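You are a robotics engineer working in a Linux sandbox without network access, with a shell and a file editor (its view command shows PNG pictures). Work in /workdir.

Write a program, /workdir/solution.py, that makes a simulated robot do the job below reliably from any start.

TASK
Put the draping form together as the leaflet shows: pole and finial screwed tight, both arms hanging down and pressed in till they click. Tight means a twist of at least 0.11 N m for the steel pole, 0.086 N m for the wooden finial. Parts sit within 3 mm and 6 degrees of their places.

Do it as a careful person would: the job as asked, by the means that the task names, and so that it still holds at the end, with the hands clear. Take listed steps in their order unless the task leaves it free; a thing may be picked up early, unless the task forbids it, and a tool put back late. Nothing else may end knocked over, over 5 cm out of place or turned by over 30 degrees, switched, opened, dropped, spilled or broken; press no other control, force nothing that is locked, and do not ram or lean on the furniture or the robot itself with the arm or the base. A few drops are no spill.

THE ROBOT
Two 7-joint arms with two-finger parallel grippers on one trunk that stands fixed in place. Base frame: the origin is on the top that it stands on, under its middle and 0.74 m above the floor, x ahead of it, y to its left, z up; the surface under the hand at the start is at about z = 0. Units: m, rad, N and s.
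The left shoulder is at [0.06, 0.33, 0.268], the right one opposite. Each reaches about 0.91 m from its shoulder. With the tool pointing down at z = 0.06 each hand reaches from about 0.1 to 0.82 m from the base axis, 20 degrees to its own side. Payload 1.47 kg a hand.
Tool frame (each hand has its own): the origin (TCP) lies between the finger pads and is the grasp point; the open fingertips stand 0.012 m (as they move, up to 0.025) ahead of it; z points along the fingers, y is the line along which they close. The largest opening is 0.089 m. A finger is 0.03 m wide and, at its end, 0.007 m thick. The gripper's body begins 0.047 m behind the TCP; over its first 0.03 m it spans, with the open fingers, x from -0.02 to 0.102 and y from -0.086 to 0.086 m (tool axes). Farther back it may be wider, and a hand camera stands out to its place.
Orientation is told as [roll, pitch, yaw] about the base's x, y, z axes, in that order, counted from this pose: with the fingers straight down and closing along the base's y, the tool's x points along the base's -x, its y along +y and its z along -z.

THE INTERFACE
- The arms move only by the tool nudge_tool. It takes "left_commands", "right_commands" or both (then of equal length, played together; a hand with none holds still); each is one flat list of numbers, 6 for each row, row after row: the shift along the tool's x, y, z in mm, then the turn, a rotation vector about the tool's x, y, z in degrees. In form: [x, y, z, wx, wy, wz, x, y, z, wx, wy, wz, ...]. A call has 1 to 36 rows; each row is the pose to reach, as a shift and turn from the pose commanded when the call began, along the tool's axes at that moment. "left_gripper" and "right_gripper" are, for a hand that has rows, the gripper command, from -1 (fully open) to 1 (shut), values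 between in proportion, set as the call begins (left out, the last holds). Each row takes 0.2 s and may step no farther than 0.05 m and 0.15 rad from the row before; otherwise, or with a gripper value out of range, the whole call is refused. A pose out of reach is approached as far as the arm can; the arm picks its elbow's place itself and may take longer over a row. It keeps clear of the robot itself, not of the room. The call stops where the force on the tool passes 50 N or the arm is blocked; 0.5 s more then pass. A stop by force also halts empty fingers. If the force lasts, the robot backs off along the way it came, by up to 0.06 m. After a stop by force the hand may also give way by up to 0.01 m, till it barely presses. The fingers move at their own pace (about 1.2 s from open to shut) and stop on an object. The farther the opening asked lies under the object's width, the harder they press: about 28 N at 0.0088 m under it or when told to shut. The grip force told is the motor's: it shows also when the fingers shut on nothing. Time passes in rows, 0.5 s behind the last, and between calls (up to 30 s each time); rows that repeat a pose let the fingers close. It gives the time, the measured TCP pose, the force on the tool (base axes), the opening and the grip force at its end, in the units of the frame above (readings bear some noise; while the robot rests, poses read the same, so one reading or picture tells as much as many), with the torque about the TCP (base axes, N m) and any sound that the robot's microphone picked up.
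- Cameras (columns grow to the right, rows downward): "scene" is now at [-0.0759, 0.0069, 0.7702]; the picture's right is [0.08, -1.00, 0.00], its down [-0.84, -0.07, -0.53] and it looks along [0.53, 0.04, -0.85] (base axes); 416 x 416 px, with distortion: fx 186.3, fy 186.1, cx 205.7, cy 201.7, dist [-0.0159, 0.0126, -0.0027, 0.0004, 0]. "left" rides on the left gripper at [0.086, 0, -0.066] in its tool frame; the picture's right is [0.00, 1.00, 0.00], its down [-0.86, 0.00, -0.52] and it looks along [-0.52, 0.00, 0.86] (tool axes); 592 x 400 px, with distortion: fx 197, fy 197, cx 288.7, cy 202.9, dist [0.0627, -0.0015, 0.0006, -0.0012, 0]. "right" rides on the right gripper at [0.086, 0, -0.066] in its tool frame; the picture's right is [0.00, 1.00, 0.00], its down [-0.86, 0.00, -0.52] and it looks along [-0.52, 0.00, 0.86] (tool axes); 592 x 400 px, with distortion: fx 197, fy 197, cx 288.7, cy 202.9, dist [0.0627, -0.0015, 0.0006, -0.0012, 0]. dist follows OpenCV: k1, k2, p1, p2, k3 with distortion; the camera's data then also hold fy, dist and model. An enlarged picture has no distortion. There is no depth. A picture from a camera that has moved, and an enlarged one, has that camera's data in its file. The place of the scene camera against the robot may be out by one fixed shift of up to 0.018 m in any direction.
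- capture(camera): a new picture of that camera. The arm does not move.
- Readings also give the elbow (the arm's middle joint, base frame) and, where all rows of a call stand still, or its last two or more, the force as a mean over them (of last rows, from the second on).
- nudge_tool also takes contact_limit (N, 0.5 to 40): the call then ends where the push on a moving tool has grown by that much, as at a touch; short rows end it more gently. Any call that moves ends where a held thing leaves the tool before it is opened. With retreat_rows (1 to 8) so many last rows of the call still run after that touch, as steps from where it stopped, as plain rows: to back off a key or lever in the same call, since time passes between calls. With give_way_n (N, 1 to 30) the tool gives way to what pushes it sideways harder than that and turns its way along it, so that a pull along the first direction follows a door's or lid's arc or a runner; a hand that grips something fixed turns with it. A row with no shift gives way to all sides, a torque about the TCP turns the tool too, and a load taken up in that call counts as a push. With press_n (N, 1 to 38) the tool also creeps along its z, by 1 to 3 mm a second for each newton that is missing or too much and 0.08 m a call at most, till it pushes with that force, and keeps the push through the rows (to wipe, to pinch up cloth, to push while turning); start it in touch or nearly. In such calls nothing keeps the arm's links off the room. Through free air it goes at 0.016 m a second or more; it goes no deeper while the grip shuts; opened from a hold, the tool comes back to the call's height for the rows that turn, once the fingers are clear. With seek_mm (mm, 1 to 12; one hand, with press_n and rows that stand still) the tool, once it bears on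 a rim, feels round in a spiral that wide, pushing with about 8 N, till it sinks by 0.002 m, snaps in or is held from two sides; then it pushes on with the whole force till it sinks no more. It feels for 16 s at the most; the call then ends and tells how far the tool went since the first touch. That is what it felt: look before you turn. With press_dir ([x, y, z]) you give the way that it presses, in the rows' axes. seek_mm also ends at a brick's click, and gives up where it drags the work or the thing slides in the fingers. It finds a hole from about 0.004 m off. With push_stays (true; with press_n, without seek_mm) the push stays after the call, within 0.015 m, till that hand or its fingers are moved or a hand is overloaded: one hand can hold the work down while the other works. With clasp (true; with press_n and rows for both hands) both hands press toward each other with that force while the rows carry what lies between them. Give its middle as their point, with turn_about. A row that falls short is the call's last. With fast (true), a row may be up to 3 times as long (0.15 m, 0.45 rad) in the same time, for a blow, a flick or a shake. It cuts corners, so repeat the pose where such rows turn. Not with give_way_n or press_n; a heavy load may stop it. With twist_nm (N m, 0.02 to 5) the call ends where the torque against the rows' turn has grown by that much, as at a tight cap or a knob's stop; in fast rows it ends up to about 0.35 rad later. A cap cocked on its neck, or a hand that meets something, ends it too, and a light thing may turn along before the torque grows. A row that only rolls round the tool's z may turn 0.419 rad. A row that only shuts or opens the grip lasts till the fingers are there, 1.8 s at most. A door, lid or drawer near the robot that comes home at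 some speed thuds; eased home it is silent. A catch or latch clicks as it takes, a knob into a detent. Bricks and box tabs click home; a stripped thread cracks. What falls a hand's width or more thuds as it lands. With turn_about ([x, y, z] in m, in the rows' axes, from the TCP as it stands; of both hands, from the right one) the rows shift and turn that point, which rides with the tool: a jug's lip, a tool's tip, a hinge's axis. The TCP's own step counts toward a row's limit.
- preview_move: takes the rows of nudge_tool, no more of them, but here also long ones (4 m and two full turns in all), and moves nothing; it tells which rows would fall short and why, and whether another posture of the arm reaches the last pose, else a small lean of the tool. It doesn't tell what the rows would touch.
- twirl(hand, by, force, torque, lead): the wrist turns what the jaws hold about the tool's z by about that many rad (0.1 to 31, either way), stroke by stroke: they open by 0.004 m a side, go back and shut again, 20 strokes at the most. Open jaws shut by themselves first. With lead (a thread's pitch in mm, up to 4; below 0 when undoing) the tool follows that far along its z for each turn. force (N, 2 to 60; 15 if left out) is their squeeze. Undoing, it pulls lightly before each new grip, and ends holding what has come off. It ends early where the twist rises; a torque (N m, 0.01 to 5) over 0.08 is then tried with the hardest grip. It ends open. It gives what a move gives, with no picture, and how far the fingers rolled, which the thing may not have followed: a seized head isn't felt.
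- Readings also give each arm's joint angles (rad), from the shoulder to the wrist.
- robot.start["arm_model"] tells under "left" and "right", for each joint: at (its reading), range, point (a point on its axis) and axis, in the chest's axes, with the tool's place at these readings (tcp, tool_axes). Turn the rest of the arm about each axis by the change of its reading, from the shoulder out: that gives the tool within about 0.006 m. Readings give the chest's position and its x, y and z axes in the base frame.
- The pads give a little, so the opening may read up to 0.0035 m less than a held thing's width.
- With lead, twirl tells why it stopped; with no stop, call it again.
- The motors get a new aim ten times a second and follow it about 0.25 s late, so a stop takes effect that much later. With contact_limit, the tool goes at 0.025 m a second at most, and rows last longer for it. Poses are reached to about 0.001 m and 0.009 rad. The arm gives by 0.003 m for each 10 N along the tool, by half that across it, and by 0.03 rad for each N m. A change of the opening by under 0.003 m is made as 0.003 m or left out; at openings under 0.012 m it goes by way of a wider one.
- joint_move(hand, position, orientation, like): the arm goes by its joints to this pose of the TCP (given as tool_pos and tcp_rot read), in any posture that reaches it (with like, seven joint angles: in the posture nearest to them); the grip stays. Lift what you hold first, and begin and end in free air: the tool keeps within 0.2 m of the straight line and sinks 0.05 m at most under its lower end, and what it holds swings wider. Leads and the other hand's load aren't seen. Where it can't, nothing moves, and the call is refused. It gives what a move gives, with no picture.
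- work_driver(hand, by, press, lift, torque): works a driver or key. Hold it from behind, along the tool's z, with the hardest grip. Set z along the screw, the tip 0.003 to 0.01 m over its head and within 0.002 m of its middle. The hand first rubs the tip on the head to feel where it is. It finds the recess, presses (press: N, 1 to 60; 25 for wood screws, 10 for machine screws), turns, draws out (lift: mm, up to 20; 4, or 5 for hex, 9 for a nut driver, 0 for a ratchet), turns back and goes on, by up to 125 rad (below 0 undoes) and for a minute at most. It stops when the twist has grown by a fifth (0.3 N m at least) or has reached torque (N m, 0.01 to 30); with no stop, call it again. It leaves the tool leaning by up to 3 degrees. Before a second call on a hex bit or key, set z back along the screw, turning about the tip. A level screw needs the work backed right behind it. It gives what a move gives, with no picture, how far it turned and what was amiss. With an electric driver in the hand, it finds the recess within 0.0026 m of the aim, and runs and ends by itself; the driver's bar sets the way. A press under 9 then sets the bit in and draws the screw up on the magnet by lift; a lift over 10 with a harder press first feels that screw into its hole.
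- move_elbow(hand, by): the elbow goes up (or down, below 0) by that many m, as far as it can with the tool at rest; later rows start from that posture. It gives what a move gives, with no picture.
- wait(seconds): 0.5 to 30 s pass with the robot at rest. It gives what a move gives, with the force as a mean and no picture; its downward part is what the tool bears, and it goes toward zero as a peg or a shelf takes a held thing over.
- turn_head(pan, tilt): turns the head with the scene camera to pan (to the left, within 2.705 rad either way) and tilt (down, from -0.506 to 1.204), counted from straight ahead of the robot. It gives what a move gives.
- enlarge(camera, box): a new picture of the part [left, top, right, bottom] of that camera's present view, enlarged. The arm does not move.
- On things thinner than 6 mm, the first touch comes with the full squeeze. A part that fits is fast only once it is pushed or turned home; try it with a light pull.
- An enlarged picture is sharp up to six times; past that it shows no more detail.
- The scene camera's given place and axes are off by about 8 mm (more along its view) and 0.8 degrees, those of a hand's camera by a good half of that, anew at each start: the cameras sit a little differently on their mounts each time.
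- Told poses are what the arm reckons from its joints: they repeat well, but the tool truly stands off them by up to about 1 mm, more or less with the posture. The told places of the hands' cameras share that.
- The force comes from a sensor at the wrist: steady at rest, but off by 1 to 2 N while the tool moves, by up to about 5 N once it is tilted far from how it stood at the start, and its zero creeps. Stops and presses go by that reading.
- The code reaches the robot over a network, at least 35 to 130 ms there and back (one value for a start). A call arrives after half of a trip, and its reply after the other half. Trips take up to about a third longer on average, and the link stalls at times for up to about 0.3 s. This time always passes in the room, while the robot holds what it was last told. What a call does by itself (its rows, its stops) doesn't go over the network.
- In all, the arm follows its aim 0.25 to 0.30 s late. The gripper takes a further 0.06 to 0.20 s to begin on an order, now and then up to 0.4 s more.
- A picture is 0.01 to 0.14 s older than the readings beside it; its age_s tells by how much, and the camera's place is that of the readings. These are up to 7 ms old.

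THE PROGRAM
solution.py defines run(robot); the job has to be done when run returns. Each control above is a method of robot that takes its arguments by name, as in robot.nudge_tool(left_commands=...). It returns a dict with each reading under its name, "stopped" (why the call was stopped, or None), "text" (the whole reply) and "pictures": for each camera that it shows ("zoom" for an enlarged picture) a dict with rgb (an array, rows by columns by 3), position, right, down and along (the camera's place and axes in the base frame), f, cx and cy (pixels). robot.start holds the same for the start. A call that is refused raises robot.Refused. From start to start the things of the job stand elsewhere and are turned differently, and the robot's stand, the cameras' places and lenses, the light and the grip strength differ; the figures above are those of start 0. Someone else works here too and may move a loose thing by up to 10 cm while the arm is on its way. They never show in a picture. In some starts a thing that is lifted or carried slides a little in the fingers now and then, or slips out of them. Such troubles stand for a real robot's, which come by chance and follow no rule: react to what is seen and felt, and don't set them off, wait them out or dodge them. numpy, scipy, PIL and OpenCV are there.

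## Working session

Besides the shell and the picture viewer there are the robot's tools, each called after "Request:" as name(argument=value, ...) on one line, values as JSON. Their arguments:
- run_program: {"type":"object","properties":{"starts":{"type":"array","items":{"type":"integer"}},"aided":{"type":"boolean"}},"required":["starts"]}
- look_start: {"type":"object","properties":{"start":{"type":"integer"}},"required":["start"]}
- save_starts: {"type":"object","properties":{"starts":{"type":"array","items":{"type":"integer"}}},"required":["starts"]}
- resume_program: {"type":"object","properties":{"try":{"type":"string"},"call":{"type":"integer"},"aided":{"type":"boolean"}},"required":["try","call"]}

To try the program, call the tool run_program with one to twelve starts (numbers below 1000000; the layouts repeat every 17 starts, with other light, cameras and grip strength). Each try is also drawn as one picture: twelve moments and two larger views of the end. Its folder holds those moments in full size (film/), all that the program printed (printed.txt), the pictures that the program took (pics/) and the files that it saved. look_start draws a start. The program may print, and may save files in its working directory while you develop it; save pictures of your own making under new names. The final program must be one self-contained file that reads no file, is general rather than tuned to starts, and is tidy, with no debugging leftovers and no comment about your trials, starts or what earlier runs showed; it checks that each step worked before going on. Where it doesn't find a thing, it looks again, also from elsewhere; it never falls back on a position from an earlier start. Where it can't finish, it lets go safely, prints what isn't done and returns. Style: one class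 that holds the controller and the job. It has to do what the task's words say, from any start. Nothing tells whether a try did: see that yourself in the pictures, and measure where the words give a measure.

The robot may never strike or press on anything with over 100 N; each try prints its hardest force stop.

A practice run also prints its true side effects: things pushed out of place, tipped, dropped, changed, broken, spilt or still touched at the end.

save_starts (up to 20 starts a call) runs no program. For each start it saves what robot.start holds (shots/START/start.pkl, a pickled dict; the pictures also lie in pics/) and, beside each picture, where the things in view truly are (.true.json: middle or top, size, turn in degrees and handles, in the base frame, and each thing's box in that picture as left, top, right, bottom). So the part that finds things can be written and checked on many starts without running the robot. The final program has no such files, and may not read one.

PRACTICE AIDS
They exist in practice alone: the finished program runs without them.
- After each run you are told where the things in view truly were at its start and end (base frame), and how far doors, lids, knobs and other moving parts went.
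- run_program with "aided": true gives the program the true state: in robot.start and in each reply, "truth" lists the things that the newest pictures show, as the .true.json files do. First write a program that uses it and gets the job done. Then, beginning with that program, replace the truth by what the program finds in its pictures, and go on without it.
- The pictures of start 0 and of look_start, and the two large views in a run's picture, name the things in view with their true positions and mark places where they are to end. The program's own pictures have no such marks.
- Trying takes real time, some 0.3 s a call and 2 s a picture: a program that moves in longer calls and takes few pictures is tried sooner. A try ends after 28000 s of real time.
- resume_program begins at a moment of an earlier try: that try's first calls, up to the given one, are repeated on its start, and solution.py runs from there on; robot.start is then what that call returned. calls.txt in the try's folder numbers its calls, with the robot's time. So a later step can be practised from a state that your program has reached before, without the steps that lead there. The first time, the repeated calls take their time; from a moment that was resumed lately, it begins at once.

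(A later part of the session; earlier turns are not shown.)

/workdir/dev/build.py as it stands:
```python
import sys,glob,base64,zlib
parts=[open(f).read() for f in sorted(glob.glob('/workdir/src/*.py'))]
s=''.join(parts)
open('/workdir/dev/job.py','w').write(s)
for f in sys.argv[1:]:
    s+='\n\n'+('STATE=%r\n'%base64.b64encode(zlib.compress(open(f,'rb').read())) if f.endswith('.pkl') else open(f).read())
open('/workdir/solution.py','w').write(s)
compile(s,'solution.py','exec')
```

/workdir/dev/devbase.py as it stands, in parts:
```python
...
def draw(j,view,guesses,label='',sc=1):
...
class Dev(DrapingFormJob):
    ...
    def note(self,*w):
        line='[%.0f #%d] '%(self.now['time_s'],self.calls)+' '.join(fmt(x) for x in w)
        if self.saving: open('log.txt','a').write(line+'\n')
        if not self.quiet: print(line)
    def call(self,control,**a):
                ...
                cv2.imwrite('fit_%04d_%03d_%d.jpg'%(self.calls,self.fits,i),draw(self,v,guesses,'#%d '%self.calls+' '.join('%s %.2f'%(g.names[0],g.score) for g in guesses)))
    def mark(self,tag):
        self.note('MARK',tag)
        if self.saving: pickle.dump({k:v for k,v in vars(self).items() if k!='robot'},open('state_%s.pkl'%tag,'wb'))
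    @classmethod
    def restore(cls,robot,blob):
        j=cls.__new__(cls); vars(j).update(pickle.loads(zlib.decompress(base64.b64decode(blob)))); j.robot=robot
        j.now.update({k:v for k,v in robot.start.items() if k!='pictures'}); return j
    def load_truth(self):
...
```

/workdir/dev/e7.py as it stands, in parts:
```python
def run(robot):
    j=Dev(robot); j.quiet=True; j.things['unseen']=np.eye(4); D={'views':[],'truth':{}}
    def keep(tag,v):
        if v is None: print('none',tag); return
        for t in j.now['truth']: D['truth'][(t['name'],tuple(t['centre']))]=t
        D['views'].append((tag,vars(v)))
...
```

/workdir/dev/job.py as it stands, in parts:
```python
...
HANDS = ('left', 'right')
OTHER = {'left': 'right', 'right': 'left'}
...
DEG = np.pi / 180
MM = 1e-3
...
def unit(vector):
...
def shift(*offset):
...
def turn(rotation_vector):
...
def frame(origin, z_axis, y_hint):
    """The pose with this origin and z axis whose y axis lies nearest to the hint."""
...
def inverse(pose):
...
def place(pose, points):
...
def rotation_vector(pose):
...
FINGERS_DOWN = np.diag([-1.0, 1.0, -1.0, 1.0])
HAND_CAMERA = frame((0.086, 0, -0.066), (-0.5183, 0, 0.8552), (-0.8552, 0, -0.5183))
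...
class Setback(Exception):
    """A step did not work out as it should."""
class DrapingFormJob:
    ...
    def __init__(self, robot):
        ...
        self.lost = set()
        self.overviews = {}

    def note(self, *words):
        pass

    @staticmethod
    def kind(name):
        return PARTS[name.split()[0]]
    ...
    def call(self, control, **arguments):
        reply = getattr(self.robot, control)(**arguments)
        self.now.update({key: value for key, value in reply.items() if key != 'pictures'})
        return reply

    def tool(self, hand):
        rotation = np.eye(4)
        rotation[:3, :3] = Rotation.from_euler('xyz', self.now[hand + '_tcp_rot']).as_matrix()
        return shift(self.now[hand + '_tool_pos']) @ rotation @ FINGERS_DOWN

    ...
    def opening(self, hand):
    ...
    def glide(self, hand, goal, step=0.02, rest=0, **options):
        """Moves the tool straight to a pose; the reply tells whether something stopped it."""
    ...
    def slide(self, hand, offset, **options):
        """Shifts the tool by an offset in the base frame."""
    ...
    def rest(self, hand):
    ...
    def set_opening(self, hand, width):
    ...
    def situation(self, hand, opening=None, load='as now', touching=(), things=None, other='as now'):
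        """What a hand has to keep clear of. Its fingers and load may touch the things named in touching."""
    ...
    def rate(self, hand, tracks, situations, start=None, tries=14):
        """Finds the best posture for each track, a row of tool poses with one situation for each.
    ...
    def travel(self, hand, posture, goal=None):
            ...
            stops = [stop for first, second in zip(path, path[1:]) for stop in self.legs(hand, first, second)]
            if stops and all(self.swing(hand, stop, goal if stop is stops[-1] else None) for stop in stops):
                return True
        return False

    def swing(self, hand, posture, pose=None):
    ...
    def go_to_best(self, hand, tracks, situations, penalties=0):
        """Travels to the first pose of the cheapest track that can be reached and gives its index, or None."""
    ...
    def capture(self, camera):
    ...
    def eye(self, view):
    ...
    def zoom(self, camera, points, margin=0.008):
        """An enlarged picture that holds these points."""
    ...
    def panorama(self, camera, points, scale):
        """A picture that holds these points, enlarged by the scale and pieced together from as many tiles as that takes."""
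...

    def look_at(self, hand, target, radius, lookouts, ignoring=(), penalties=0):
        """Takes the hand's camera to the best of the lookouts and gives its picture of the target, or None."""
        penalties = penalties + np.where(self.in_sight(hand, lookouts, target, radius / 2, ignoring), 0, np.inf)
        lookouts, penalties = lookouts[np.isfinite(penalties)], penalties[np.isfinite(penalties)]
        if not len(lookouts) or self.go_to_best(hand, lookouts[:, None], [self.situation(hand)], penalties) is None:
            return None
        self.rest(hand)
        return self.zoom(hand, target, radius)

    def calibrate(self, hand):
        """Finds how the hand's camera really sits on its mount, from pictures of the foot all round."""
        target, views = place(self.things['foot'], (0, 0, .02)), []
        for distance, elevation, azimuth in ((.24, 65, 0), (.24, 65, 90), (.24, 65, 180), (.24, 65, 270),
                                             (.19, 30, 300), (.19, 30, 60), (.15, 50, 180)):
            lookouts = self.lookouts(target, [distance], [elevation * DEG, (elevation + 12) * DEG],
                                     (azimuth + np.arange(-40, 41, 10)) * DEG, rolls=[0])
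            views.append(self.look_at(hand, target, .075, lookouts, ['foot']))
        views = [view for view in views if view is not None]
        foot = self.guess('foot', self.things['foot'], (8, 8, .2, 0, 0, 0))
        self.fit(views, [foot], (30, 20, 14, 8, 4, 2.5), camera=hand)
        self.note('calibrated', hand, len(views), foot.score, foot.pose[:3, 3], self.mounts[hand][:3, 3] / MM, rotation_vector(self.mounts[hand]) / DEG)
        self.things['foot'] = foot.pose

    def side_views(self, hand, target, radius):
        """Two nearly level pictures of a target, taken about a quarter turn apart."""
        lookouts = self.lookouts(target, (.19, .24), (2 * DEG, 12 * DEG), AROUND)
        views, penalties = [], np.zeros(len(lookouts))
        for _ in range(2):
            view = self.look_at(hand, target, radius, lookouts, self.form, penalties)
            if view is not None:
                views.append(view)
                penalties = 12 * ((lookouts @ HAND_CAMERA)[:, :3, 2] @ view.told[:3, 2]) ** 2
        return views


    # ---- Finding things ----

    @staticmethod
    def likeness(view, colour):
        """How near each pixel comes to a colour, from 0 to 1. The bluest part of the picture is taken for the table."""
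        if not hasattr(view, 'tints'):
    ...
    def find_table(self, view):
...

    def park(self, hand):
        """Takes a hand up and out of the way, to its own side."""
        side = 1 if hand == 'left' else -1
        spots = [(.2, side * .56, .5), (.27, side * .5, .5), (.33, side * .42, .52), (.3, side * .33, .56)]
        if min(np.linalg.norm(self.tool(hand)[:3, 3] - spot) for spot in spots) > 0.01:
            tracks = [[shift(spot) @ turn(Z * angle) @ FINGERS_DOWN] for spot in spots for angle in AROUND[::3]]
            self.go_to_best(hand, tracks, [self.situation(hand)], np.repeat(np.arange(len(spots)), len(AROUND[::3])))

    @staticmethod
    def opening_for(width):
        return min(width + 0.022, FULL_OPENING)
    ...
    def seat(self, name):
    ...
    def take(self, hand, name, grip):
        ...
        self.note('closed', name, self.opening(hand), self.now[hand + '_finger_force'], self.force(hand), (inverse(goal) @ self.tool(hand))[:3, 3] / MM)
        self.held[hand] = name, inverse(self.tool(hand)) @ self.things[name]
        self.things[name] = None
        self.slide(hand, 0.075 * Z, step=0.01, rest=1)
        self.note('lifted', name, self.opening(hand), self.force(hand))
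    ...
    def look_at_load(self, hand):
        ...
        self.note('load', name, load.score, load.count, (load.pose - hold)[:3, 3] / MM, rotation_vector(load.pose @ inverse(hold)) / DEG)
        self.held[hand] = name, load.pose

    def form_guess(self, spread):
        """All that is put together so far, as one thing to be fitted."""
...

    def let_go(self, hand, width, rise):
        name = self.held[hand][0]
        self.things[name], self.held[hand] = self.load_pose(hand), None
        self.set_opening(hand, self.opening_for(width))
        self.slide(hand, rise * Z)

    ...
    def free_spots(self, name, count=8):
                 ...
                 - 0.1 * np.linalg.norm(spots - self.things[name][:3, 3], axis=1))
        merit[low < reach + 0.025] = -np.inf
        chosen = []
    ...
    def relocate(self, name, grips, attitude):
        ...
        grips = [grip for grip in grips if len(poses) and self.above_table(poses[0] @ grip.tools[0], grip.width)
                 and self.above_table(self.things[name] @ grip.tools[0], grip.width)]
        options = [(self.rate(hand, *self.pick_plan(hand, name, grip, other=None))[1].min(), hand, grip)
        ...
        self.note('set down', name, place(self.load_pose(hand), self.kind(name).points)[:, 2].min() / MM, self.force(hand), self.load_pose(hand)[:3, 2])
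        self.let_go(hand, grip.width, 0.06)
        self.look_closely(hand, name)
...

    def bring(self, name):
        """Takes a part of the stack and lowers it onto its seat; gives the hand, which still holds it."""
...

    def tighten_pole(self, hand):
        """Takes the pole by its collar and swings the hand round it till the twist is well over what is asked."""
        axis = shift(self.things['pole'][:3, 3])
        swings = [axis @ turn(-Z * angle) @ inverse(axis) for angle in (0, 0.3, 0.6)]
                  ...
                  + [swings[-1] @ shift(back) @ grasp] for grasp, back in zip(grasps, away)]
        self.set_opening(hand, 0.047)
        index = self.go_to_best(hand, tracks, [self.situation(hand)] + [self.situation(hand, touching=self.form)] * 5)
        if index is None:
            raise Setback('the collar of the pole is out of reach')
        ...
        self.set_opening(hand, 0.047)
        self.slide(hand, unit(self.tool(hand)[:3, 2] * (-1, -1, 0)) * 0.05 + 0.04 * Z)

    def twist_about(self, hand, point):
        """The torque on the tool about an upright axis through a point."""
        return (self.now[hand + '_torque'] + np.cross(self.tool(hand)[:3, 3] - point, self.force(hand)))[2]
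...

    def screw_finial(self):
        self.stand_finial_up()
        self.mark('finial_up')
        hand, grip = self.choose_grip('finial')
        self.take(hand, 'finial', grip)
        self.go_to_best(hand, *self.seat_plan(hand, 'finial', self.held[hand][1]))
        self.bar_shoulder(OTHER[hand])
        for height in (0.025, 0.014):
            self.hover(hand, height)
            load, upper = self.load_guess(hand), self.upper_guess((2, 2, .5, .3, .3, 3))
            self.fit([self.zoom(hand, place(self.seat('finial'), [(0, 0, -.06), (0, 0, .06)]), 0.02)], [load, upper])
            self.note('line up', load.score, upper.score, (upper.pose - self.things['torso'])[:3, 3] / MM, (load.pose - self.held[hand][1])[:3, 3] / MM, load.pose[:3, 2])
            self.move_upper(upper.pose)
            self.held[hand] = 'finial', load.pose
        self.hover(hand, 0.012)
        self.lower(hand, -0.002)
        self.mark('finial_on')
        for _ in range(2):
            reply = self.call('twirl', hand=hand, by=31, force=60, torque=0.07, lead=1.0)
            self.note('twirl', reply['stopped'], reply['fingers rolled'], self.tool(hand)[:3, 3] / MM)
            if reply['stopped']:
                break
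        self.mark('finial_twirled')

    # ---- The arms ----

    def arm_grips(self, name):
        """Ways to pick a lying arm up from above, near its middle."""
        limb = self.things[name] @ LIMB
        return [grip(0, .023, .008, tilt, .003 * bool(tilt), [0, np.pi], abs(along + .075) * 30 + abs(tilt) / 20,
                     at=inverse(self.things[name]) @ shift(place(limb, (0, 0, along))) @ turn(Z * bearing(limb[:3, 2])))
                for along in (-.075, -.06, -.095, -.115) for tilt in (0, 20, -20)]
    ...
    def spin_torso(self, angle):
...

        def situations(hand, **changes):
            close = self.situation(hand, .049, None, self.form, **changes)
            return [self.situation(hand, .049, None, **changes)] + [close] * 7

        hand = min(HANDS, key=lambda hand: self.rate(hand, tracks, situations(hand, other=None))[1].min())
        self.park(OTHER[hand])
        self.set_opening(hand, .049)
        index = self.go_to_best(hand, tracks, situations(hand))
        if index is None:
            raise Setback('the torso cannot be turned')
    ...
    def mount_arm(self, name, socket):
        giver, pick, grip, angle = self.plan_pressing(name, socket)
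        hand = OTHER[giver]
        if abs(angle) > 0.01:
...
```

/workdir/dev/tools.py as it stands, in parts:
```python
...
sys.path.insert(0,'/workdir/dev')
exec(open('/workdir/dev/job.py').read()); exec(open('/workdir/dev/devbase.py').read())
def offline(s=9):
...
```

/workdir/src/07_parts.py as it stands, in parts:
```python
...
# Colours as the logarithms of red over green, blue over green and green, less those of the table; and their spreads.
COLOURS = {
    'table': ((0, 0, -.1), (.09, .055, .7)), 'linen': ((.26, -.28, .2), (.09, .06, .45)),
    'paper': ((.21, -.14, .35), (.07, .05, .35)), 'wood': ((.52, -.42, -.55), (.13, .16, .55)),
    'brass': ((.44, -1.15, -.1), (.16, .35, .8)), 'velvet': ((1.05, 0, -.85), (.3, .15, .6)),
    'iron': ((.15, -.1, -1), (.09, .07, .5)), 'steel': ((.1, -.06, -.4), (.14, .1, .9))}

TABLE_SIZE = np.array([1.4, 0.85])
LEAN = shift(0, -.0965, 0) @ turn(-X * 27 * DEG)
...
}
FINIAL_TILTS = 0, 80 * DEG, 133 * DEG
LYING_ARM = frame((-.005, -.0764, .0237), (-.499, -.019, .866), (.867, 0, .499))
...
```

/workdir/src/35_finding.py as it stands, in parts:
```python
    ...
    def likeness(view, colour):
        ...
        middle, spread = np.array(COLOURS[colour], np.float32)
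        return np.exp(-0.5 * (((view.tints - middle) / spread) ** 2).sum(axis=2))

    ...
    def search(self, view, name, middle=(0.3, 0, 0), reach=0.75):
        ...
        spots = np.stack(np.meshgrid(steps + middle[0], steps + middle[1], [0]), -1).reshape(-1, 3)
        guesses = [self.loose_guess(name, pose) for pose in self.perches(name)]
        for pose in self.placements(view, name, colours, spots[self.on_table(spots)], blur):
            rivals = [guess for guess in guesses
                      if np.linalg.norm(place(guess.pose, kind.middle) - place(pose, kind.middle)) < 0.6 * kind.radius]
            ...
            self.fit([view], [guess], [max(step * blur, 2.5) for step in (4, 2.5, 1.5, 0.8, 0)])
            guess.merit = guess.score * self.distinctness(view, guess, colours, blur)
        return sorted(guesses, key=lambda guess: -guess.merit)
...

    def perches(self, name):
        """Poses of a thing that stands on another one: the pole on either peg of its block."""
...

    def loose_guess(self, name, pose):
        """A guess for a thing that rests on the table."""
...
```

```bash
cd /workdir; python3 - <<'E'
s=open('src/07_parts.py').read()
a=s.index("COLOURS = {"); b=s.index("TABLE_SIZE")
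s=s[:a]+'''COLOURS = {
    'table': ((0, 0, -.1), (.055, .035, .45)), 'linen': ((.21, -.28, .1), (.11, .06, .45)),
    'paper': ((.21, -.14, .35), (.055, .04, .3)), 'wood': ((.47, -.36, -.55), (.12, .14, .55)),
    'brass': ((.44, -1.15, -.1), (.14, .28, .7)), 'velvet': ((1.05, 0, -.85), (.25, .13, .5)),
    'iron': ((.15, -.1, -1), (.07, .06, .4)), 'steel': ((.1, -.06, -.4), (.1, .07, .7))}

'''+s[b:]
open('src/07_parts.py','w').write(s)
s=open('src/35_finding.py').read()
s=s.replace("return np.exp(-0.5 * (((view.tints - middle) / spread) ** 2).sum(axis=2))","return 1 / (1 + ((((view.tints - middle) / spread) ** 2).sum(axis=2) / 5) ** 3)")
s=s.replace('''        guesses = [self.loose_guess(name, pose) for pose in self.perches(name)]
        for pose in self.placements(view, name, colours, spots[self.on_table(spots)], blur):
''','''        guesses = []
        for pose in self.perches(view, name) or self.placements(view, name, colours, spots[self.on_table(spots)], blur):
''')
s=s.replace("guess.merit = guess.score * self.distinctness(view, guess, colours, blur)","guess.merit = guess.score * self.distinctness(view, guess, colours, blur) * self.likelihood(guess)")
a=s.index("    def perches("); b=s.index("    def loose_guess(")
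s=s[:a]+'''    def likelihood(self, guess):
        """Less than one for a part that lies otherwise than such parts are laid out."""
        return 1 if guess.names[0].split()[0] in ('arm', 'finial') or guess.pose[2, 2] > 0.99 else 0.8

    def perches(self, view, name):
        """The pose of the pole on a peg of its block, as a list that is empty unless the picture shows it there."""
        if name != 'pole' or self.things.get('block') is None:
            return []
        pole = self.best_fit([view], [self.loose_guess(name, self.things['block'] @ shift(along, 0, .016))
                                      for along in (-.03, .03)], (14, 8, 4, 2.5))
        return [pole.pose] * int(pole.score > 0.5 and pole.count > 15)

'''+s[b:]
open('src/35_finding.py','w').write(s)
E
python3 dev/build.py; (python3 dev/t14.py 0 > /tmp/a0 & python3 dev/t14.py 1 > /tmp/a1; wait); cat /tmp/a0 /tmp/a1 | sort;  (python3 dev/t12.py 0 8 > /tmp/a0 & python3 dev/t12.py 8 15 > /tmp/a1; wait); cat /tmp/a0 /tmp/a1 | python3 -c "
import sys,re,collections
R=collections.defaultdict(list)
for l in sys.stdin:
    if l.startswith('runs'): r=l.split()[0][-2:]; continue
    m=re.match(r'\s+(.*?) \d+\.\ds ?(?:\((\S+)\|\S+ (\S+?)\))?',l); R[m[1]].append('%s:%s/%s'%(r,m[2],m[3]))
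for k,v in R.items(): print(k,' '.join(v))"
```

```text
arm 17:5 y-0 r19 0.83(0.75) | 17:5 y-1 r31 0.76(0.70) | 21:8 y-0 r33 0.75(0.58) | 21:6 y-1 r23 0.81(0.75) | 24:74 y-1 r31 0.87(0.80) | 24:6 y-0 r29 0.86(0.82) | 33:2 y-1 r29 0.84(0.75) | 33:2 y-0 r30 0.82(0.76) | 20:9 y0 r27 0.83(0.77) | 20:9 y-0 r31 0.76(0.67) | 25:9 y0 r31 0.87(0.74) | 25:9 y-0 r23 0.84(0.74) | 29:72 y-16 r28 0.76(0.69) | 29:4 y0 r19 0.78(0.72) | 32:6 y1 r29 0.80(0.79) | 32:6 y0 r28 0.86(0.75)
arm 18:4 y-2 r26 0.68(0.55) | 18:7 y-0 r31 0.67(0.51) | 23:105 y13 r30 0.75(0.68) | 23:112 y-13 r17 0.82(0.79) | 30:7 y-0 r26 0.79(0.69) | 30:10 y-2 r30 0.67(0.63) | 19:8 y0 r33 0.84(0.77) | 22:8 y-0 r28 0.80(0.75) | 27:3 y-1 r31 0.86(0.76) | 27:3 y-0 r32 0.84(0.74) | 31:5 y-1 r23 0.80(0.78)
block 17:2 0.84(0.28) | 21:4 0.87(0.24) | 24:2 0.75(0.25) | 33:5 0.53(0.19) | 20:6 0.58(0.28) | 25:4 0.87(0.28) | 29:5 0.88(0.25) | 32:5 0.91(0.25)
block 18:4 0.89(0.17) | 23:9 0.79(0.21) | 30:7 0.56(0.16) | 19:4 0.58(0.30) | 22:3 0.77(0.23) | 27:10 0.56(0.29) | 31:7 0.64(0.35)
cage 17:5 0.73(0.46) | 21:3 0.90(0.60) | 33:3 0.59(0.50) | 20:5 0.48(0.43) | 25:4 0.91(0.68) | 29:3 0.73(0.43) | 32:5 0.81(0.57)
cage 18:3 0.74(0.46) | 23:8 0.65(0.44) | 30:5 0.76(0.44) | 19:3 0.64(0.46) | 22:0 0.79(0.58) | 27:10 0.46(0.37) | 31:6 0.64(0.48)
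finial 17:3 t80/80 0.92(0.57) | 21:3 t80/80 0.53(0.45) | 24:3 t80/133 0.74(0.72) | 33:3 t79/78 0.82(0.60) | 20:5 t80/80 0.76(0.56) | 25:4 t133/133 0.87(0.68) | 29:7 t133/133 0.74(0.60) | 32:4 t133/133 0.82(0.51)
finial 18:3 t133/133 0.88(0.71) | 23:9 t80/79 0.67(0.40) | 30:5 t133/133 0.78(0.53) | 19:100 t80/80 0.32(0.31) | 22:2 t134/133 0.82(0.61) | 27:10 t80/80 0.63(0.30) | 31:7 t133/133 0.77(0.62)
foot 17:4 0.87(0.03) | 21:4 0.84(0.00) | 24:2 0.60(0.02) | 33:6 0.55(0.01) | 20:10 0.48(0.05) | 25:4 0.63(0.00) | 29:6 0.46(0.00) | 32:6 0.67(0.00)
foot 18:4 0.87(0.00) | 23:10 0.56(0.01) | 30:4 0.76(0.02) | 19:9 0.55(0.00) | 22:6 0.53(0.01) | 27:1 0.66(0.00) | 31:4 0.71(0.00)
leaflet 17:11 0.49(0.38) | 20:12 0.65(0.22) | 32:14 0.49(0.27)
leaflet 19:20 0.53(0.24) | 22:23 0.59(0.26) | 27:21 0.68(0.22) | 31:22 0.51(0.31)
plate 17:4 t0 0.67(0.53) | 21:4 t0 0.76(0.39) | 24:2 t0 0.83(0.40) | 33:6 t0 0.33(0.30) | 20:9 t0 0.74(0.44) | 25:4 t0 0.64(0.61) | 29:2 t0 0.72(0.41) | 32:4 t0 0.76(0.58)
plate 18:4 t0 0.86(0.42) | 23:7 t0 0.74(0.44) | 30:4 t0 0.69(0.54) | 19:8 t0 0.75(0.45) | 22:7 t0 0.74(0.35) | 27:3 t0 0.79(0.44) | 31:4 t0 0.79(0.37)
pole 17:3 t0 0.50(0.00) | 21:3 t0 0.80(0.00) | 24:3 t0 0.82(0.00) | 33:5 t0 0.82(0.00) | 20:5 t0 0.70(0.00) | 25:3 t0 0.82(0.00) | 29:4 t0 0.74(0.00) | 32:3 t0 0.79(0.00)
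pole 18:4 t0 0.82(0.00) | 23:9 t0 0.63(0.00) | 30:4 t0 0.88(0.00) | 19:3 t0 0.85(0.00) | 22:3 t0 0.82(0.00) | 27:10 t0 0.68(0.00) | 31:7 t0 0.72(0.00)
ring 17:4 t0 0.88(0.51) | 21:3 t0 0.76(0.53) | 24:2 t0 0.69(0.31) | 33:6 t0 0.62(0.35) | 20:6 t0 0.48(0.46) | 25:3 t0 0.78(0.36) | 29:5 t0 0.69(0.31) | 32:4 t0 0.83(0.55)
ring 18:4 t0 0.72(0.43) | 23:8 t0 0.67(0.35) | 30:7 t0 0.55(0.33) | 19:4 t0 0.49(0.48) | 22:4 t0 0.64(0.47) | 27:2 t0 0.76(0.43) | 31:6 t0 0.59(0.38)
torso 17:4 y1 0.70(0.69) | 21:7 y-0 0.67(0.56) | 24:4 y0 0.83(0.69) | 33:2 y-1 0.81(0.70) | 20:10 y-1 0.63(0.48) | 25:1 y-180 0.75(0.75) | 29:3 y0 0.81(0.66) | 32:8 y-2 0.64(0.63)
torso 18:3 y0 0.80(0.77) | 23:7 y-0 0.81(0.70) | 30:6 y1 0.50(0.39) | 19:9 y-0 0.66(0.60) | 22:9 y-1 0.58(0.52) | 27:4 y-179 0.84(0.84) | 31:5 y-179 0.68(0.67)
leaflet 17:16/0.80 18:26/0.40 21:38/0.56 23:34/0.81 24:29/0.82 30:20/0.82 33:42/0.65 19:8/0.57 20:161/0.48 22:22/0.68 25:38/0.64 27:23/0.61 29:42/0.54 31:13/0.76 32:22/0.75
torso 17:17/0.87 18:14/0.83 21:16/0.88 23:20/0.82 24:3/0.83 30:18/0.72 33:12/0.82 19:12/0.88 20:28/0.77 22:4/0.83 25:13/0.77 27:27/0.74 29:12/0.89 31:12/0.87 32:44/0.81
block 17:11/0.91 18:10/0.34 21:521/0.48 23:19/0.79 24:4/0.92 30:17/0.57 33:502/0.44 19:11/0.88 20:19/0.88 22:16/0.86 25:12/0.91 27:34/0.92 29:15/0.55 31:8/0.91 32:28/0.65
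pole 17:10/0.78 18:762/0.42 21:34/0.69 23:21/0.58 24:4/0.64 30:10/0.58 33:889/0.35 19:10/0.71 20:18/0.64 22:15/0.75 25:10/0.70 27:32/0.56 29:884/0.46 31:9/0.76 32:28/0.73
foot 17:15/0.92 18:19/0.75 21:18/0.82 23:20/0.77 24:5/0.82 30:13/0.92 33:18/0.84 19:11/0.88 20:16/0.76 22:12/0.87 25:16/0.77 27:33/0.89 29:14/0.85 31:9/0.89 32:35/0.85
cage 17:9/0.88 18:28/0.78 21:25/0.85 23:26/0.73 24:5/0.78 30:8/0.87 33:17/0.91 19:10/0.71 20:23/0.69 22:16/0.54 25:9/0.86 27:35/0.59 29:16/0.82 31:8/0.91 32:29/0.86
ring 17:13/0.87 18:24/0.67 21:24/0.64 23:21/0.64 24:None/None 30:14/0.79 33:17/0.81 19:10/0.74 20:21/0.93 22:14/0.92 25:None/None 27:31/0.88 29:12/0.58 31:9/0.90 32:32/0.85
plate 17:18/0.88 18:16/0.95 21:16/0.93 23:19/0.88 24:4/0.92 30:11/0.93 33:18/0.70 19:10/0.83 20:13/0.84 22:10/0.85 25:15/0.97 27:34/0.82 29:12/0.96 31:8/0.78 32:34/0.84
finial 17:12/0.94 18:17/0.88 21:86/0.44 23:538/0.43 24:3/0.89 30:10/0.80 33:17/0.86 19:10/0.98 20:22/0.97 22:11/0.88 25:18/0.85 27:33/0.95 29:15/0.81 31:9/0.97 32:36/0.90
arm 1 17:22/0.90 18:13/0.87 21:16/0.89 23:21/0.88 24:5/0.87 30:20/0.91 33:18/0.91 19:15/0.73 20:18/0.92 22:11/0.96 25:22/0.89 27:40/0.88 29:16/0.87 31:6/0.93 32:38/0.91
arm 2 17:10/0.65 18:14/0.58 21:16/0.85 23:19/0.84 24:3/0.88 30:17/0.89 33:15/0.89 19:13/0.71 20:17/0.88 22:8/0.89 25:26/0.86 27:34/0.76 29:14/0.88 31:3/0.75 32:38/0.84
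```

```bash
cd /workdir; cp -r src /tmp/src_before_flow; python3 - <<'E'
def sub(path, old, new, count=1):
    s=open(path).read()
    assert old in s, (path, old)
    open(path,'w').write(s.replace(old,new) if count==0 else s.replace(old,new,count))
def cut(path, start, end, new):
    s=open(path).read()
    a=s.index(start); b=s.index(end,a) if end else len(s)
    open(path,'w').write(s[:a]+new+s[b:])

sub('src/07_parts.py', "FINIAL_TILTS = 0,", '''THINGS = ('foot', 'leaflet', 'torso', 'block', 'pole', 'cage', 'ring', 'finial', 'plate', 'arm 1', 'arm 2')
VANTAGES = (('scene', None), ('left', (.2, .08, 0)), ('left', (.25, .32, 0)), ('left', (.45, .1, 0)),
            ('right', (.2, -.15, 0)), ('right', (.45, -.25, 0)))
FINIAL_TILTS = 0,''')
sub('src/10_class.py', "        self.overviews = {}\n", "        self.overviews = {}\n        self.berths = dict(self.aims)\n")

sub('src/20_robot.py', '''        self.now.update({key: value for key, value in reply.items() if key != 'pictures'})
        return reply
''', '''        self.now.update({key: value for key, value in reply.items() if key != 'pictures'})
        for hand, load in self.held.items():
            if load is not None and self.opening(hand) < 0.003:
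                self.held[hand], self.aims[hand] = None, self.tool(hand)
                raise Setback(f'the {load[0]} slipped out of the fingers')
        return reply
''')
sub('src/20_robot.py', '''for stop in stops):
                return True
''','''for stop in stops):
                self.berths[hand] = self.aims[hand].copy()
                return True
''')

cut('src/30_vision.py', "    def look_at(self, hand, target", None, '''    def look_at(self, hand, target, radius, lookouts, ignoring=(), penalties=0):
        """Takes the hand's camera to the best of the lookouts and gives its picture of the target, or None."""
        penalties = penalties + np.where(self.in_sight(hand, lookouts, target, min(radius / 2, 0.03), ignoring), 0, np.inf)
        lookouts, penalties = lookouts[np.isfinite(penalties)], penalties[np.isfinite(penalties)]
        if not len(lookouts) or self.go_to_best(hand, lookouts[:, None], [self.situation(hand)], penalties) is None:
            return None
        self.rest(hand)
        return self.zoom(hand, target, radius)

    def look_from_near(self, target, size, margin, ignoring, across=None, elevations=(45, 60, 75)):
        """A free hand's picture of a target, or None; with across, from about a quarter turn round from that view."""
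        lookouts = self.lookouts(target, (size + 0.17, size + 0.25, size + 0.36), np.array(elevations) * DEG, AROUND)
        eyes = lookouts @ HAND_CAMERA
        penalties = 8 * np.linalg.norm(eyes[:, :3, 3] - target, axis=1)
        if across is not None:
            penalties += 8 * (eyes[:, :3, 2] @ across.told[:3, 2]) ** 2
        for hand in sorted(HANDS, key=lambda hand: np.linalg.norm(self.arms[hand].points[0] - target)):
            if self.held[hand] is None:
                self.park(OTHER[hand])
                view = self.look_at(hand, target, size + margin, lookouts, ignoring, penalties)
                if view is not None:
                    return view
        return None

    def calibrate(self, hand):
        """Finds how the hand's camera really sits on its mount, from pictures of the foot all round."""
        self.park(OTHER[hand])
        target, views = place(self.things['foot'], (0, 0, .02)), []
        for distance, elevation, azimuth in ((.24, 65, 0), (.24, 65, 90), (.24, 65, 180), (.24, 65, 270),
                                             (.19, 30, 300), (.19, 30, 60), (.15, 50, 180)):
            lookouts = self.lookouts(target, [distance], [elevation * DEG, (elevation + 12) * DEG],
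                                     (azimuth + np.arange(-40, 41, 10)) * DEG, rolls=[0])
            views.append(self.look_at(hand, target, .08, lookouts, ['foot']))
        views = [view for view in views if view is not None]
        self.mounts[hand] = np.eye(4)
        foot = self.guess('foot', self.things['foot'], (8, 8, .2, 0, 0, 0))
        self.fit(views, [foot], (40, 30, 20, 14, 8, 4, 2.5), camera=hand)
        self.note('calibrated', hand, len(views), foot.score, foot.pose[:3, 3], self.mounts[hand][:3, 3] / MM, rotation_vector(self.mounts[hand]) / DEG)
        if foot.score < 0.6 or len(views) < 3:
            self.mounts[hand] = np.eye(4)
            raise Setback(f'the {hand} camera could not be checked against the foot')
        self.things['foot'] = foot.pose

''')

s=open('src/35_finding.py').read().rstrip('\n')+'''

    def overview(self, vantage, scale=3):
        """A picture of the table from the head, or of a part of it from a hand held high; None if there is none."""
        if vantage not in self.overviews:
            camera, spot = vantage
            for hand in HANDS:
                if hand != camera:
                    self.park(hand)
            if spot is None:
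                view = self.panorama(camera, [(x, y, z) for x in (0, .75) for y in (-.6, .6) for z in (0, .27)], scale)
            else:
                view = None if self.held[camera] else self.look_at(
                    camera, np.array(spot), .25, self.lookouts(np.array(spot), (.48, .54), np.array([62, 74, 86]) * DEG, AROUND), THINGS)
            self.overviews[vantage] = view
        return self.overviews[vantage]

    def locate(self, names):
        """Looks for things all over the table: from the head, and from the hands for as long as one is in doubt."""
        merits = dict.fromkeys(names, 0.35)
        self.things.update(dict.fromkeys(names))
        self.lost |= set(names)
        for vantage in VANTAGES:
            doubtful = [name for name in names if merits[name] < 0.6]
            view = self.overview(vantage) if doubtful else None
            for name in doubtful if view is not None else ():
                for guess in self.search(view, name)[:1]:
                    self.note('  located', vantage[0], name, guess.merit, guess.pose[:3, 3])
                    if guess.merit > merits[name]:
                        merits[name], self.things[name] = guess.merit, guess.pose
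        self.lost -= set(names)

    def confirmed(self, view, name):
        """A thing's pose as fitted anew to a picture, and whether the picture agrees with it; None if it can't tell."""
        guess = self.loose_guess(name, self.things[name])
        self.fit([view], [guess], (14, 8, 4, 2.5))
        return guess.pose, None if guess.count < 12 or 0.3 < guess.score < 0.55 else guess.score > 0.3

    def loose(self):
        return [name for name in THINGS if self.things.get(name) is not None and name not in self.form]

    def align_head(self):
        """Finds how the head's camera really sits, from the foot as a hand's camera has measured it."""
        view = self.overview(VANTAGES[0])
        for seen in self.search(view, 'foot', self.things['foot'][:3, 3], 0.07)[:1]:
            self.mounts['scene'] = inverse(view.told) @ shift((self.things['foot'] - seen.pose)[:3, 3]) @ self.eye(view)
            self.fit([view], [self.guess('foot', self.things['foot'], np.zeros(6))], camera='scene')

    def survey(self):
        """Finds the table and all that is on it, and checks the cameras against each other."""
        self.find_table(self.capture('scene'))
        self.lost, self.overviews = set(THINGS), {}
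        for hand in HANDS:
            self.slide(hand, Z * max(0.45 - self.tool(hand)[2, 3], 0), step=0.04)
        self.call('turn_head', pan=0, tilt=1.0)
        self.lenses['scene'] = self.call('capture', camera='scene')['pictures']['scene']
        self.locate(['foot'])
        if self.things['foot'] is None:
            raise Setback('the foot was not found')
        middle = self.things['foot'][:3, 3]
        view = self.look_from_near(middle, 0.16, 0, ['foot'])
        for guess in self.search(view, 'foot', middle, 0.07)[:1] if view is not None else ():
            self.things['foot'] = guess.pose
            self.align_head()
        self.locate(THINGS[1:])
        self.mark('located')
        if any(self.things[name] is None for name in ('leaflet', 'torso', 'pole', 'cage')):
            raise Setback('not all of the tall things were found')
        for hand in HANDS:
            self.calibrate(hand)
        self.align_head()

    def refresh(self):
        """Checks in a new picture from the head that all is where it was, and looks for what is not."""
        self.overviews = {}
        view = self.overview(VANTAGES[0], scale=2)
        self.overviews = {}
        form = self.form_guess((6, 6, .5, 0, 0, 0))
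        self.fit([view], [form])
        moved = [name for name in self.loose() if self.confirmed(view, name)[1] is False]
        self.note('refresh', form.score, form.count, (form.pose - self.things['foot'])[:3, 3] / MM, moved)
        if form.count > 30 and form.score < 0.3:
            self.find_form()
        self.locate(moved)

    def find_form(self):
        stack = {name: self.things.pop(name) for name in self.form}
        self.locate(['foot'])
        found = self.things['foot']
        self.things.update(stack)
        if found is None:
            raise Setback('the foot was not found')
        self.move_form(found)

    def inspect(self, name):
        """Measures from close by, and from two sides, where a loose thing is and how it lies."""
        kind = self.kind(name)
        if self.things[name] is None:
            self.overviews = {}
            self.locate([name])
        if self.things[name] is None:
            raise Setback(f'the {name} was not found')
        middle = place(self.things[name], kind.middle)
        views, guesses = [self.look_from_near(middle, kind.radius, 0.09, [name, 'block'])], []
        if views[0] is not None:
            for other in self.loose():
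                pose, agreed = self.confirmed(views[0], other)
                if agreed:
                    self.things[other] = pose
            guesses = [guess for guess in self.search(views[0], name, middle * (1, 1, 0), 0.12)[:5] if guess.merit > 0.2]
        if guesses:
            middle = place(guesses[0].pose, kind.middle)
            self.things[name] = guesses[0].pose
            views.append(self.look_from_near(middle, kind.radius, 0.02, [name, 'block'], views[0]))
            for guess in guesses:
                guess.spread[2] = 5 * MM if name in ('finial', 'pole') else guess.spread[2]
                self.fit([view for view in views if view is not None], [guess], (30, 20, 14, 8, 4, 2.5))
        best = max(guesses, key=lambda guess: guess.score * self.likelihood(guess), default=None)
        self.note('inspected', name, [round(guess.score, 2) for guess in guesses], best and best.pose[:3, 3], best and best.pose[:3, 2])
        self.things[name] = best.pose if best is not None and best.score > 0.45 else None
        if self.things[name] is None:
            raise Setback(f'the {name} is not where it was')

'''
open('src/35_finding.py','w').write(s)

cut('src/40_handling.py', "    def park(", "    @staticmethod\n    def opening_for", '''    def park(self, hand):
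        """Takes a hand up and out of the way, to its own side; a load is kept as level as it is."""
        side = 1 if hand == 'left' else -1
        spots = [(.2, side * .56, .5), (.27, side * .5, .5), (.33, side * .42, .52), (.3, side * .33, .56)]
        if min(np.linalg.norm(self.tool(hand)[:3, 3] - spot) for spot in spots) > 0.01:
            attitude = shift(-self.tool(hand)[:3, 3]) @ self.tool(hand) if self.held[hand] else FINGERS_DOWN
            tracks = [[shift(spot) @ turn(Z * angle) @ attitude] for spot in spots for angle in AROUND[::3]]
            self.go_to_best(hand, tracks, [self.situation(hand)], np.repeat(np.arange(len(spots)), len(AROUND[::3])))

''')
sub('src/40_handling.py', '''        self.held[hand] = name, inverse(self.tool(hand)) @ self.things[name]
        self.things[name] = None
''','''        if abs(self.opening(hand) - grip.width) > 0.006:
            raise Setback(f'the fingers did not close on the {name} as they should')
        self.held[hand] = name, inverse(self.tool(hand)) @ self.things[name]
        self.things[name] = None
''')
sub('src/40_handling.py', '''        self.held[hand] = name, load.pose
        self.move_form(form.pose)
''','''        if form.score < 0.3:
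            raise Setback('the form is not where it was')
        self.held[hand] = name, load.pose
        self.move_form(form.pose)
''')
sub('src/40_handling.py', '''    def let_go(self, hand, width, rise):
        name = self.held[hand][0]
        self.things[name], self.held[hand] = self.load_pose(hand), None
        self.set_opening(hand, self.opening_for(width))
''','''    def let_go(self, hand, rise):
        name = self.held[hand][0]
        self.things[name], self.held[hand] = self.load_pose(hand), None
        self.set_opening(hand, self.opening_for(self.opening(hand)))
''')
sub('src/40_handling.py', "self.let_go(hand, grip.width, 0.06)", "self.let_go(hand, 0.06)")
sub('src/40_handling.py', "and self.above_table(self.things[name] @ grip.tools[0], grip.width)]", "and self.above_table(self.resting(name, self.things[name], Z) @ grip.tools[0], grip.width)]")
sub('src/40_handling.py', "merit[low < reach + 0.025] = -np.inf", "merit[(low < reach + 0.025) | ~self.on_table(spots, reach + 0.06)] = -np.inf")

cut('src/60_job.py', "    def bring(", "    def tighten_pole(", '''    def holder(self, name):
        return next((hand for hand in HANDS if self.held[hand] and self.held[hand][0] == name), None)

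    def fetch(self, name):
        """Takes a part of the stack, unless a hand has it already, and carries it over its seat; gives the hand."""
        hand = self.holder(name)
        if hand is None:
            self.inspect(name)
            if name == 'finial':
                self.stand_finial_up()
            if self.things[name][2, 2] < 0.95:
                raise Setback(f'the {name} does not stand upright')
            choice = self.choose_grip(name)
            if choice is None:
                raise Setback(f'the {name} is out of reach')
            hand, grip = choice
            self.take(hand, name, grip)
            self.mark(name + '_taken')
        self.park(OTHER[hand])
        if self.go_to_best(hand, *self.seat_plan(hand, name, self.held[hand][1])) is None:
            raise Setback(f'the {name} cannot be brought to its seat')
        return hand

    def thread_on(self, hand, play):
        """Lines the load up with its seat and lowers it; it has to come within this play of the seat."""
        name = self.held[hand][0]
        entry = SEATS[name][2]
        for height in (self.gap(hand), entry + 0.008):
            self.hover(hand, height)
            tip = place(self.seat(name), (0, 0, entry + (0.062 if name == 'cage' else 0)))
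            views = [self.zoom(hand, self.form_points()), self.zoom(hand, [tip, self.load_pose(hand)[:3, 3]], 0.03)]
            self.line_up(hand, views)
        self.hover(hand, entry + 0.005)
        self.lower(hand, -0.002)
        if self.gap(hand) > play:
            raise Setback(f'the {name} did not go down on to its seat')

    def settle(self, name):
        """Counts a part as being on its seat."""
        self.things[name] = frame(self.seat(name)[:3, 3], Z, self.things[name][:3, 1])
        self.form.append(name)

    def stack(self, name):
        hand = self.fetch(name)
        self.thread_on(hand, 0.003)
        self.let_go(hand, SEATS[name][2] + 0.03 if name in ('ring', 'cage') else 0.07)
        self.settle(name)

    def screw_down(self, hand, pitch):
        """Turns the load down its thread till it is snug, and lets go of it."""
        name = self.held[hand][0]
        for _ in range(5):
            reply = self.call('twirl', hand=hand, by=31, force=60, torque=0.07, lead=pitch)
            self.aims[hand] = self.tool(hand)
            self.note('twirl', reply['stopped'], reply['fingers rolled'], self.gap(hand) / MM)
            if reply['stopped']:
                break
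        else:
            self.set_opening(hand, 0)
            raise Setback(f'the {name} did not take its thread')
        self.things[name], self.held[hand] = self.load_pose(hand), None
        self.settle(name)

    def screw_pole(self):
        hand = self.fetch('pole')
        self.thread_on(hand, 0.008)
        self.screw_down(hand, 1.25)
        self.set_opening(hand, 0.032)
        self.slide(hand, 0.07 * Z)
        self.look_at_form(hand)

''')
cut('src/60_job.py', "    def tighten_pole(", "        axis = shift", '''    def tighten_pole(self):
        """Takes the pole by its collar and swings the hand round it till the twist is well over what is asked."""
''')
sub('src/60_job.py', '''        self.set_opening(hand, 0.047)
        index = self.go_to_best(hand, tracks, [self.situation(hand)] + [self.situation(hand, touching=self.form)] * 5)
''','''
        def situations(hand, **changes):
            return [self.situation(hand, .047, **changes)] + [self.situation(hand, .047, touching=self.form, **changes)] * 5

        hand = min(HANDS, key=lambda hand: self.rate(hand, tracks, situations(hand, other=None))[1].min())
        self.park(OTHER[hand])
        self.set_opening(hand, 0.047)
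        index = self.go_to_best(hand, tracks, situations(hand))
''')
sub('src/60_job.py', '''        self.slide(hand, unit(self.tool(hand)[:3, 2] * (-1, -1, 0)) * 0.05 + 0.04 * Z)
''','''        self.slide(hand, unit(self.tool(hand)[:3, 2] * (-1, -1, 0)) * 0.05 + 0.04 * Z)
        if np.median(twists[-3:]) < 0.14:
            raise Setback('the pole did not get tight')
''')
cut('src/60_job.py', "    def screw_finial(", None, '''    def screw_finial(self):
        hand = self.fetch('finial')
        self.bar_shoulder(OTHER[hand])
        for height in (0.025, 0.014):
            self.hover(hand, height)
            load, upper = self.load_guess(hand), self.upper_guess((2, 2, .5, .3, .3, 3))
            self.fit([self.zoom(hand, place(self.seat('finial'), [(0, 0, -.06), (0, 0, .06)]), 0.02)], [load, upper])
            self.note('line up', load.score, upper.score, (upper.pose - self.things['torso'])[:3, 3] / MM, (load.pose - self.held[hand][1])[:3, 3] / MM, load.pose[:3, 2])
            self.move_upper(upper.pose)
            self.held[hand] = 'finial', load.pose
        self.hover(hand, 0.012)
        self.lower(hand, -0.002)
        self.mark('finial_on')
        self.screw_down(hand, 1.0)
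        self.mark('finial_twirled')
        self.tighten_finial(hand)
        self.set_opening(hand, 0.049)
        self.slide(hand, 0.05 * Z, rest=1)
        self.look_at_torso(hand, (0, -.2, -.4, -.6))
        self.back_off(OTHER[hand])

    def tighten_finial(self, hand):
        """Turns the snug finial on in small steps till the twist is well over what is asked."""
        self.glide(hand, self.aims[hand] @ turn(-Z * 0.9), rest=1)
        twists, unloaded = [0.0, 0.0], self.now[hand + '_torque'][2]
        self.set_opening(hand, 0)
        while len(twists) < 20 and min(twists[-2:]) < 0.135:
            self.glide(hand, self.aims[hand] @ turn(Z * 0.04), rest=1)
            twists.append(self.now[hand + '_torque'][2] - unloaded)
        self.note('finial twists', np.array(twists))
''')

open('src/80_run.py','w').write('''
    # ---- The whole of it ----

    def back_off(self, hand):
        """Opens fingers that are shut on something they do not carry, and goes back to where the close work began."""
        self.aims[hand] = self.tool(hand)
        if self.held[hand] is None and self.opening(hand) > 0.003 and self.now[hand + '_finger_force'] > 5:
            self.set_opening(hand, self.opening_for(self.opening(hand)))
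        way = (self.berths[hand] - self.tool(hand))[:3, 3]
        if np.linalg.norm(way) > 0.003:
            self.slide(hand, way, step=0.01, contact_limit=10)

    def clear_plate(self):
        """Stands the finial up on a free spot, which also takes it off the plate if it lies there."""
        if self.holder('finial') is None:
            self.inspect('finial')
            self.stand_finial_up()

    def steps(self):
        return [('finding the parts', self.survey), ('screwing the pole on', self.screw_pole),
                ('tightening the pole', self.tighten_pole), ('the pincushion', lambda: self.stack('ring')),
                ('the cage', lambda: self.stack('cage')), ('the torso', lambda: self.stack('torso')),
                ('standing the finial up', self.clear_plate), ('the neck plate', lambda: self.stack('plate')),
                ('the finial', self.screw_finial), ('the first arm', lambda: self.mount_arm('arm 1', SOCKETS[0])),
                ('the second arm', lambda: self.mount_arm('arm 2', SOCKETS[1]))]

    def work(self, first=0):
        steps = self.steps()
        for index, (label, step) in list(enumerate(steps))[first:]:
            for attempt in range(3):
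                try:
                    if index:
                        self.refresh()
                    step()
                    break
                except Setback as setback:
                    print(f'{label}: {setback}')
                    self.note('SETBACK', label, setback)
                    self.mark(f'setback_{index}_{attempt}')
                    for hand in HANDS:
                        self.back_off(hand)
            else:
                print('Not done: ' + ', '.join(label for label, _ in steps[index:]))
                break
            self.mark(f'step{index}')
        else:
            print('The draping form is put together.')
        for hand in HANDS:
            self.park(hand)
''')
sub('src/70_arms.py', '''        giver, pick, grip, angle = self.plan_pressing(name, socket)
''','''        self.inspect(name)
        giver, pick, grip, angle = self.plan_pressing(name, socket)
''')
open('dev/e8.py','w').write('''def run(robot):
    j=Dev(robot); j.quiet=True
    try: j.work()
    except Exception: j.note(traceback.format_exc()); print(traceback.format_exc()[-900:]); j.mark('crash')
''')
sub('dev/devbase.py', "if k!='robot'}", "if k not in('robot','overviews')}")
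sub('dev/devbase.py', "j.robot=robot\n", "j.robot=robot; j.overviews={}\n")
sub('dev/devbase.py', "        if self.saving:\n            self.fits+=1", "        if self.saving and not self.searching:\n            self.fits+=1")
sub('dev/devbase.py', "    def mark(self,tag):", '''    searching=False
    def search(self,view,name,*a,**k):
        self.searching=True
        try: G=super().search(view,name,*a,**k)
        finally: self.searching=False
        if self.saving:
            self.fits+=1; cv2.imwrite('fit_%04d_%03d_s.jpg'%(self.calls,self.fits),draw(self,view,G[:1],'#%d search %s '%(self.calls,name)+' '.join('%.2f'%g.merit for g in G[:4])))
        return G
    def confirmed(self,view,name):
        self.searching=True
        try: return super().confirmed(view,name)
        finally: self.searching=False
    def mark(self,tag):''')
sub('dev/devbase.py', "line='[%.0f #%d] '%(self.now['time_s'],self.calls)", "line='[%.0f #%d c%.0f] '%(self.now['time_s'],self.calls,time.process_time())")
E
python3 dev/build.py dev/devbase.py dev/e8.py; python3 -c "import ast;ast.parse(open('solution.py').read())"; python3 -m pyflakes dev/job.py 2>&1 | head; grep -n "state -= \|len(free)" dev/job.py; df -h /workdir | tail -1
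```

```text
python3.13: No module named pyflakes
902:        state = np.zeros(len(free))
937:                jacobian = np.array([misses(state + 1e-3 * step) - miss for step in np.eye(len(free))]).T / 1e-3
939:                state -= np.linalg.solve(jacobian.T @ (trust[:, None] * jacobian) + np.eye(len(free)),
/dev/vda        252G  2.2G   80G   3% /
```

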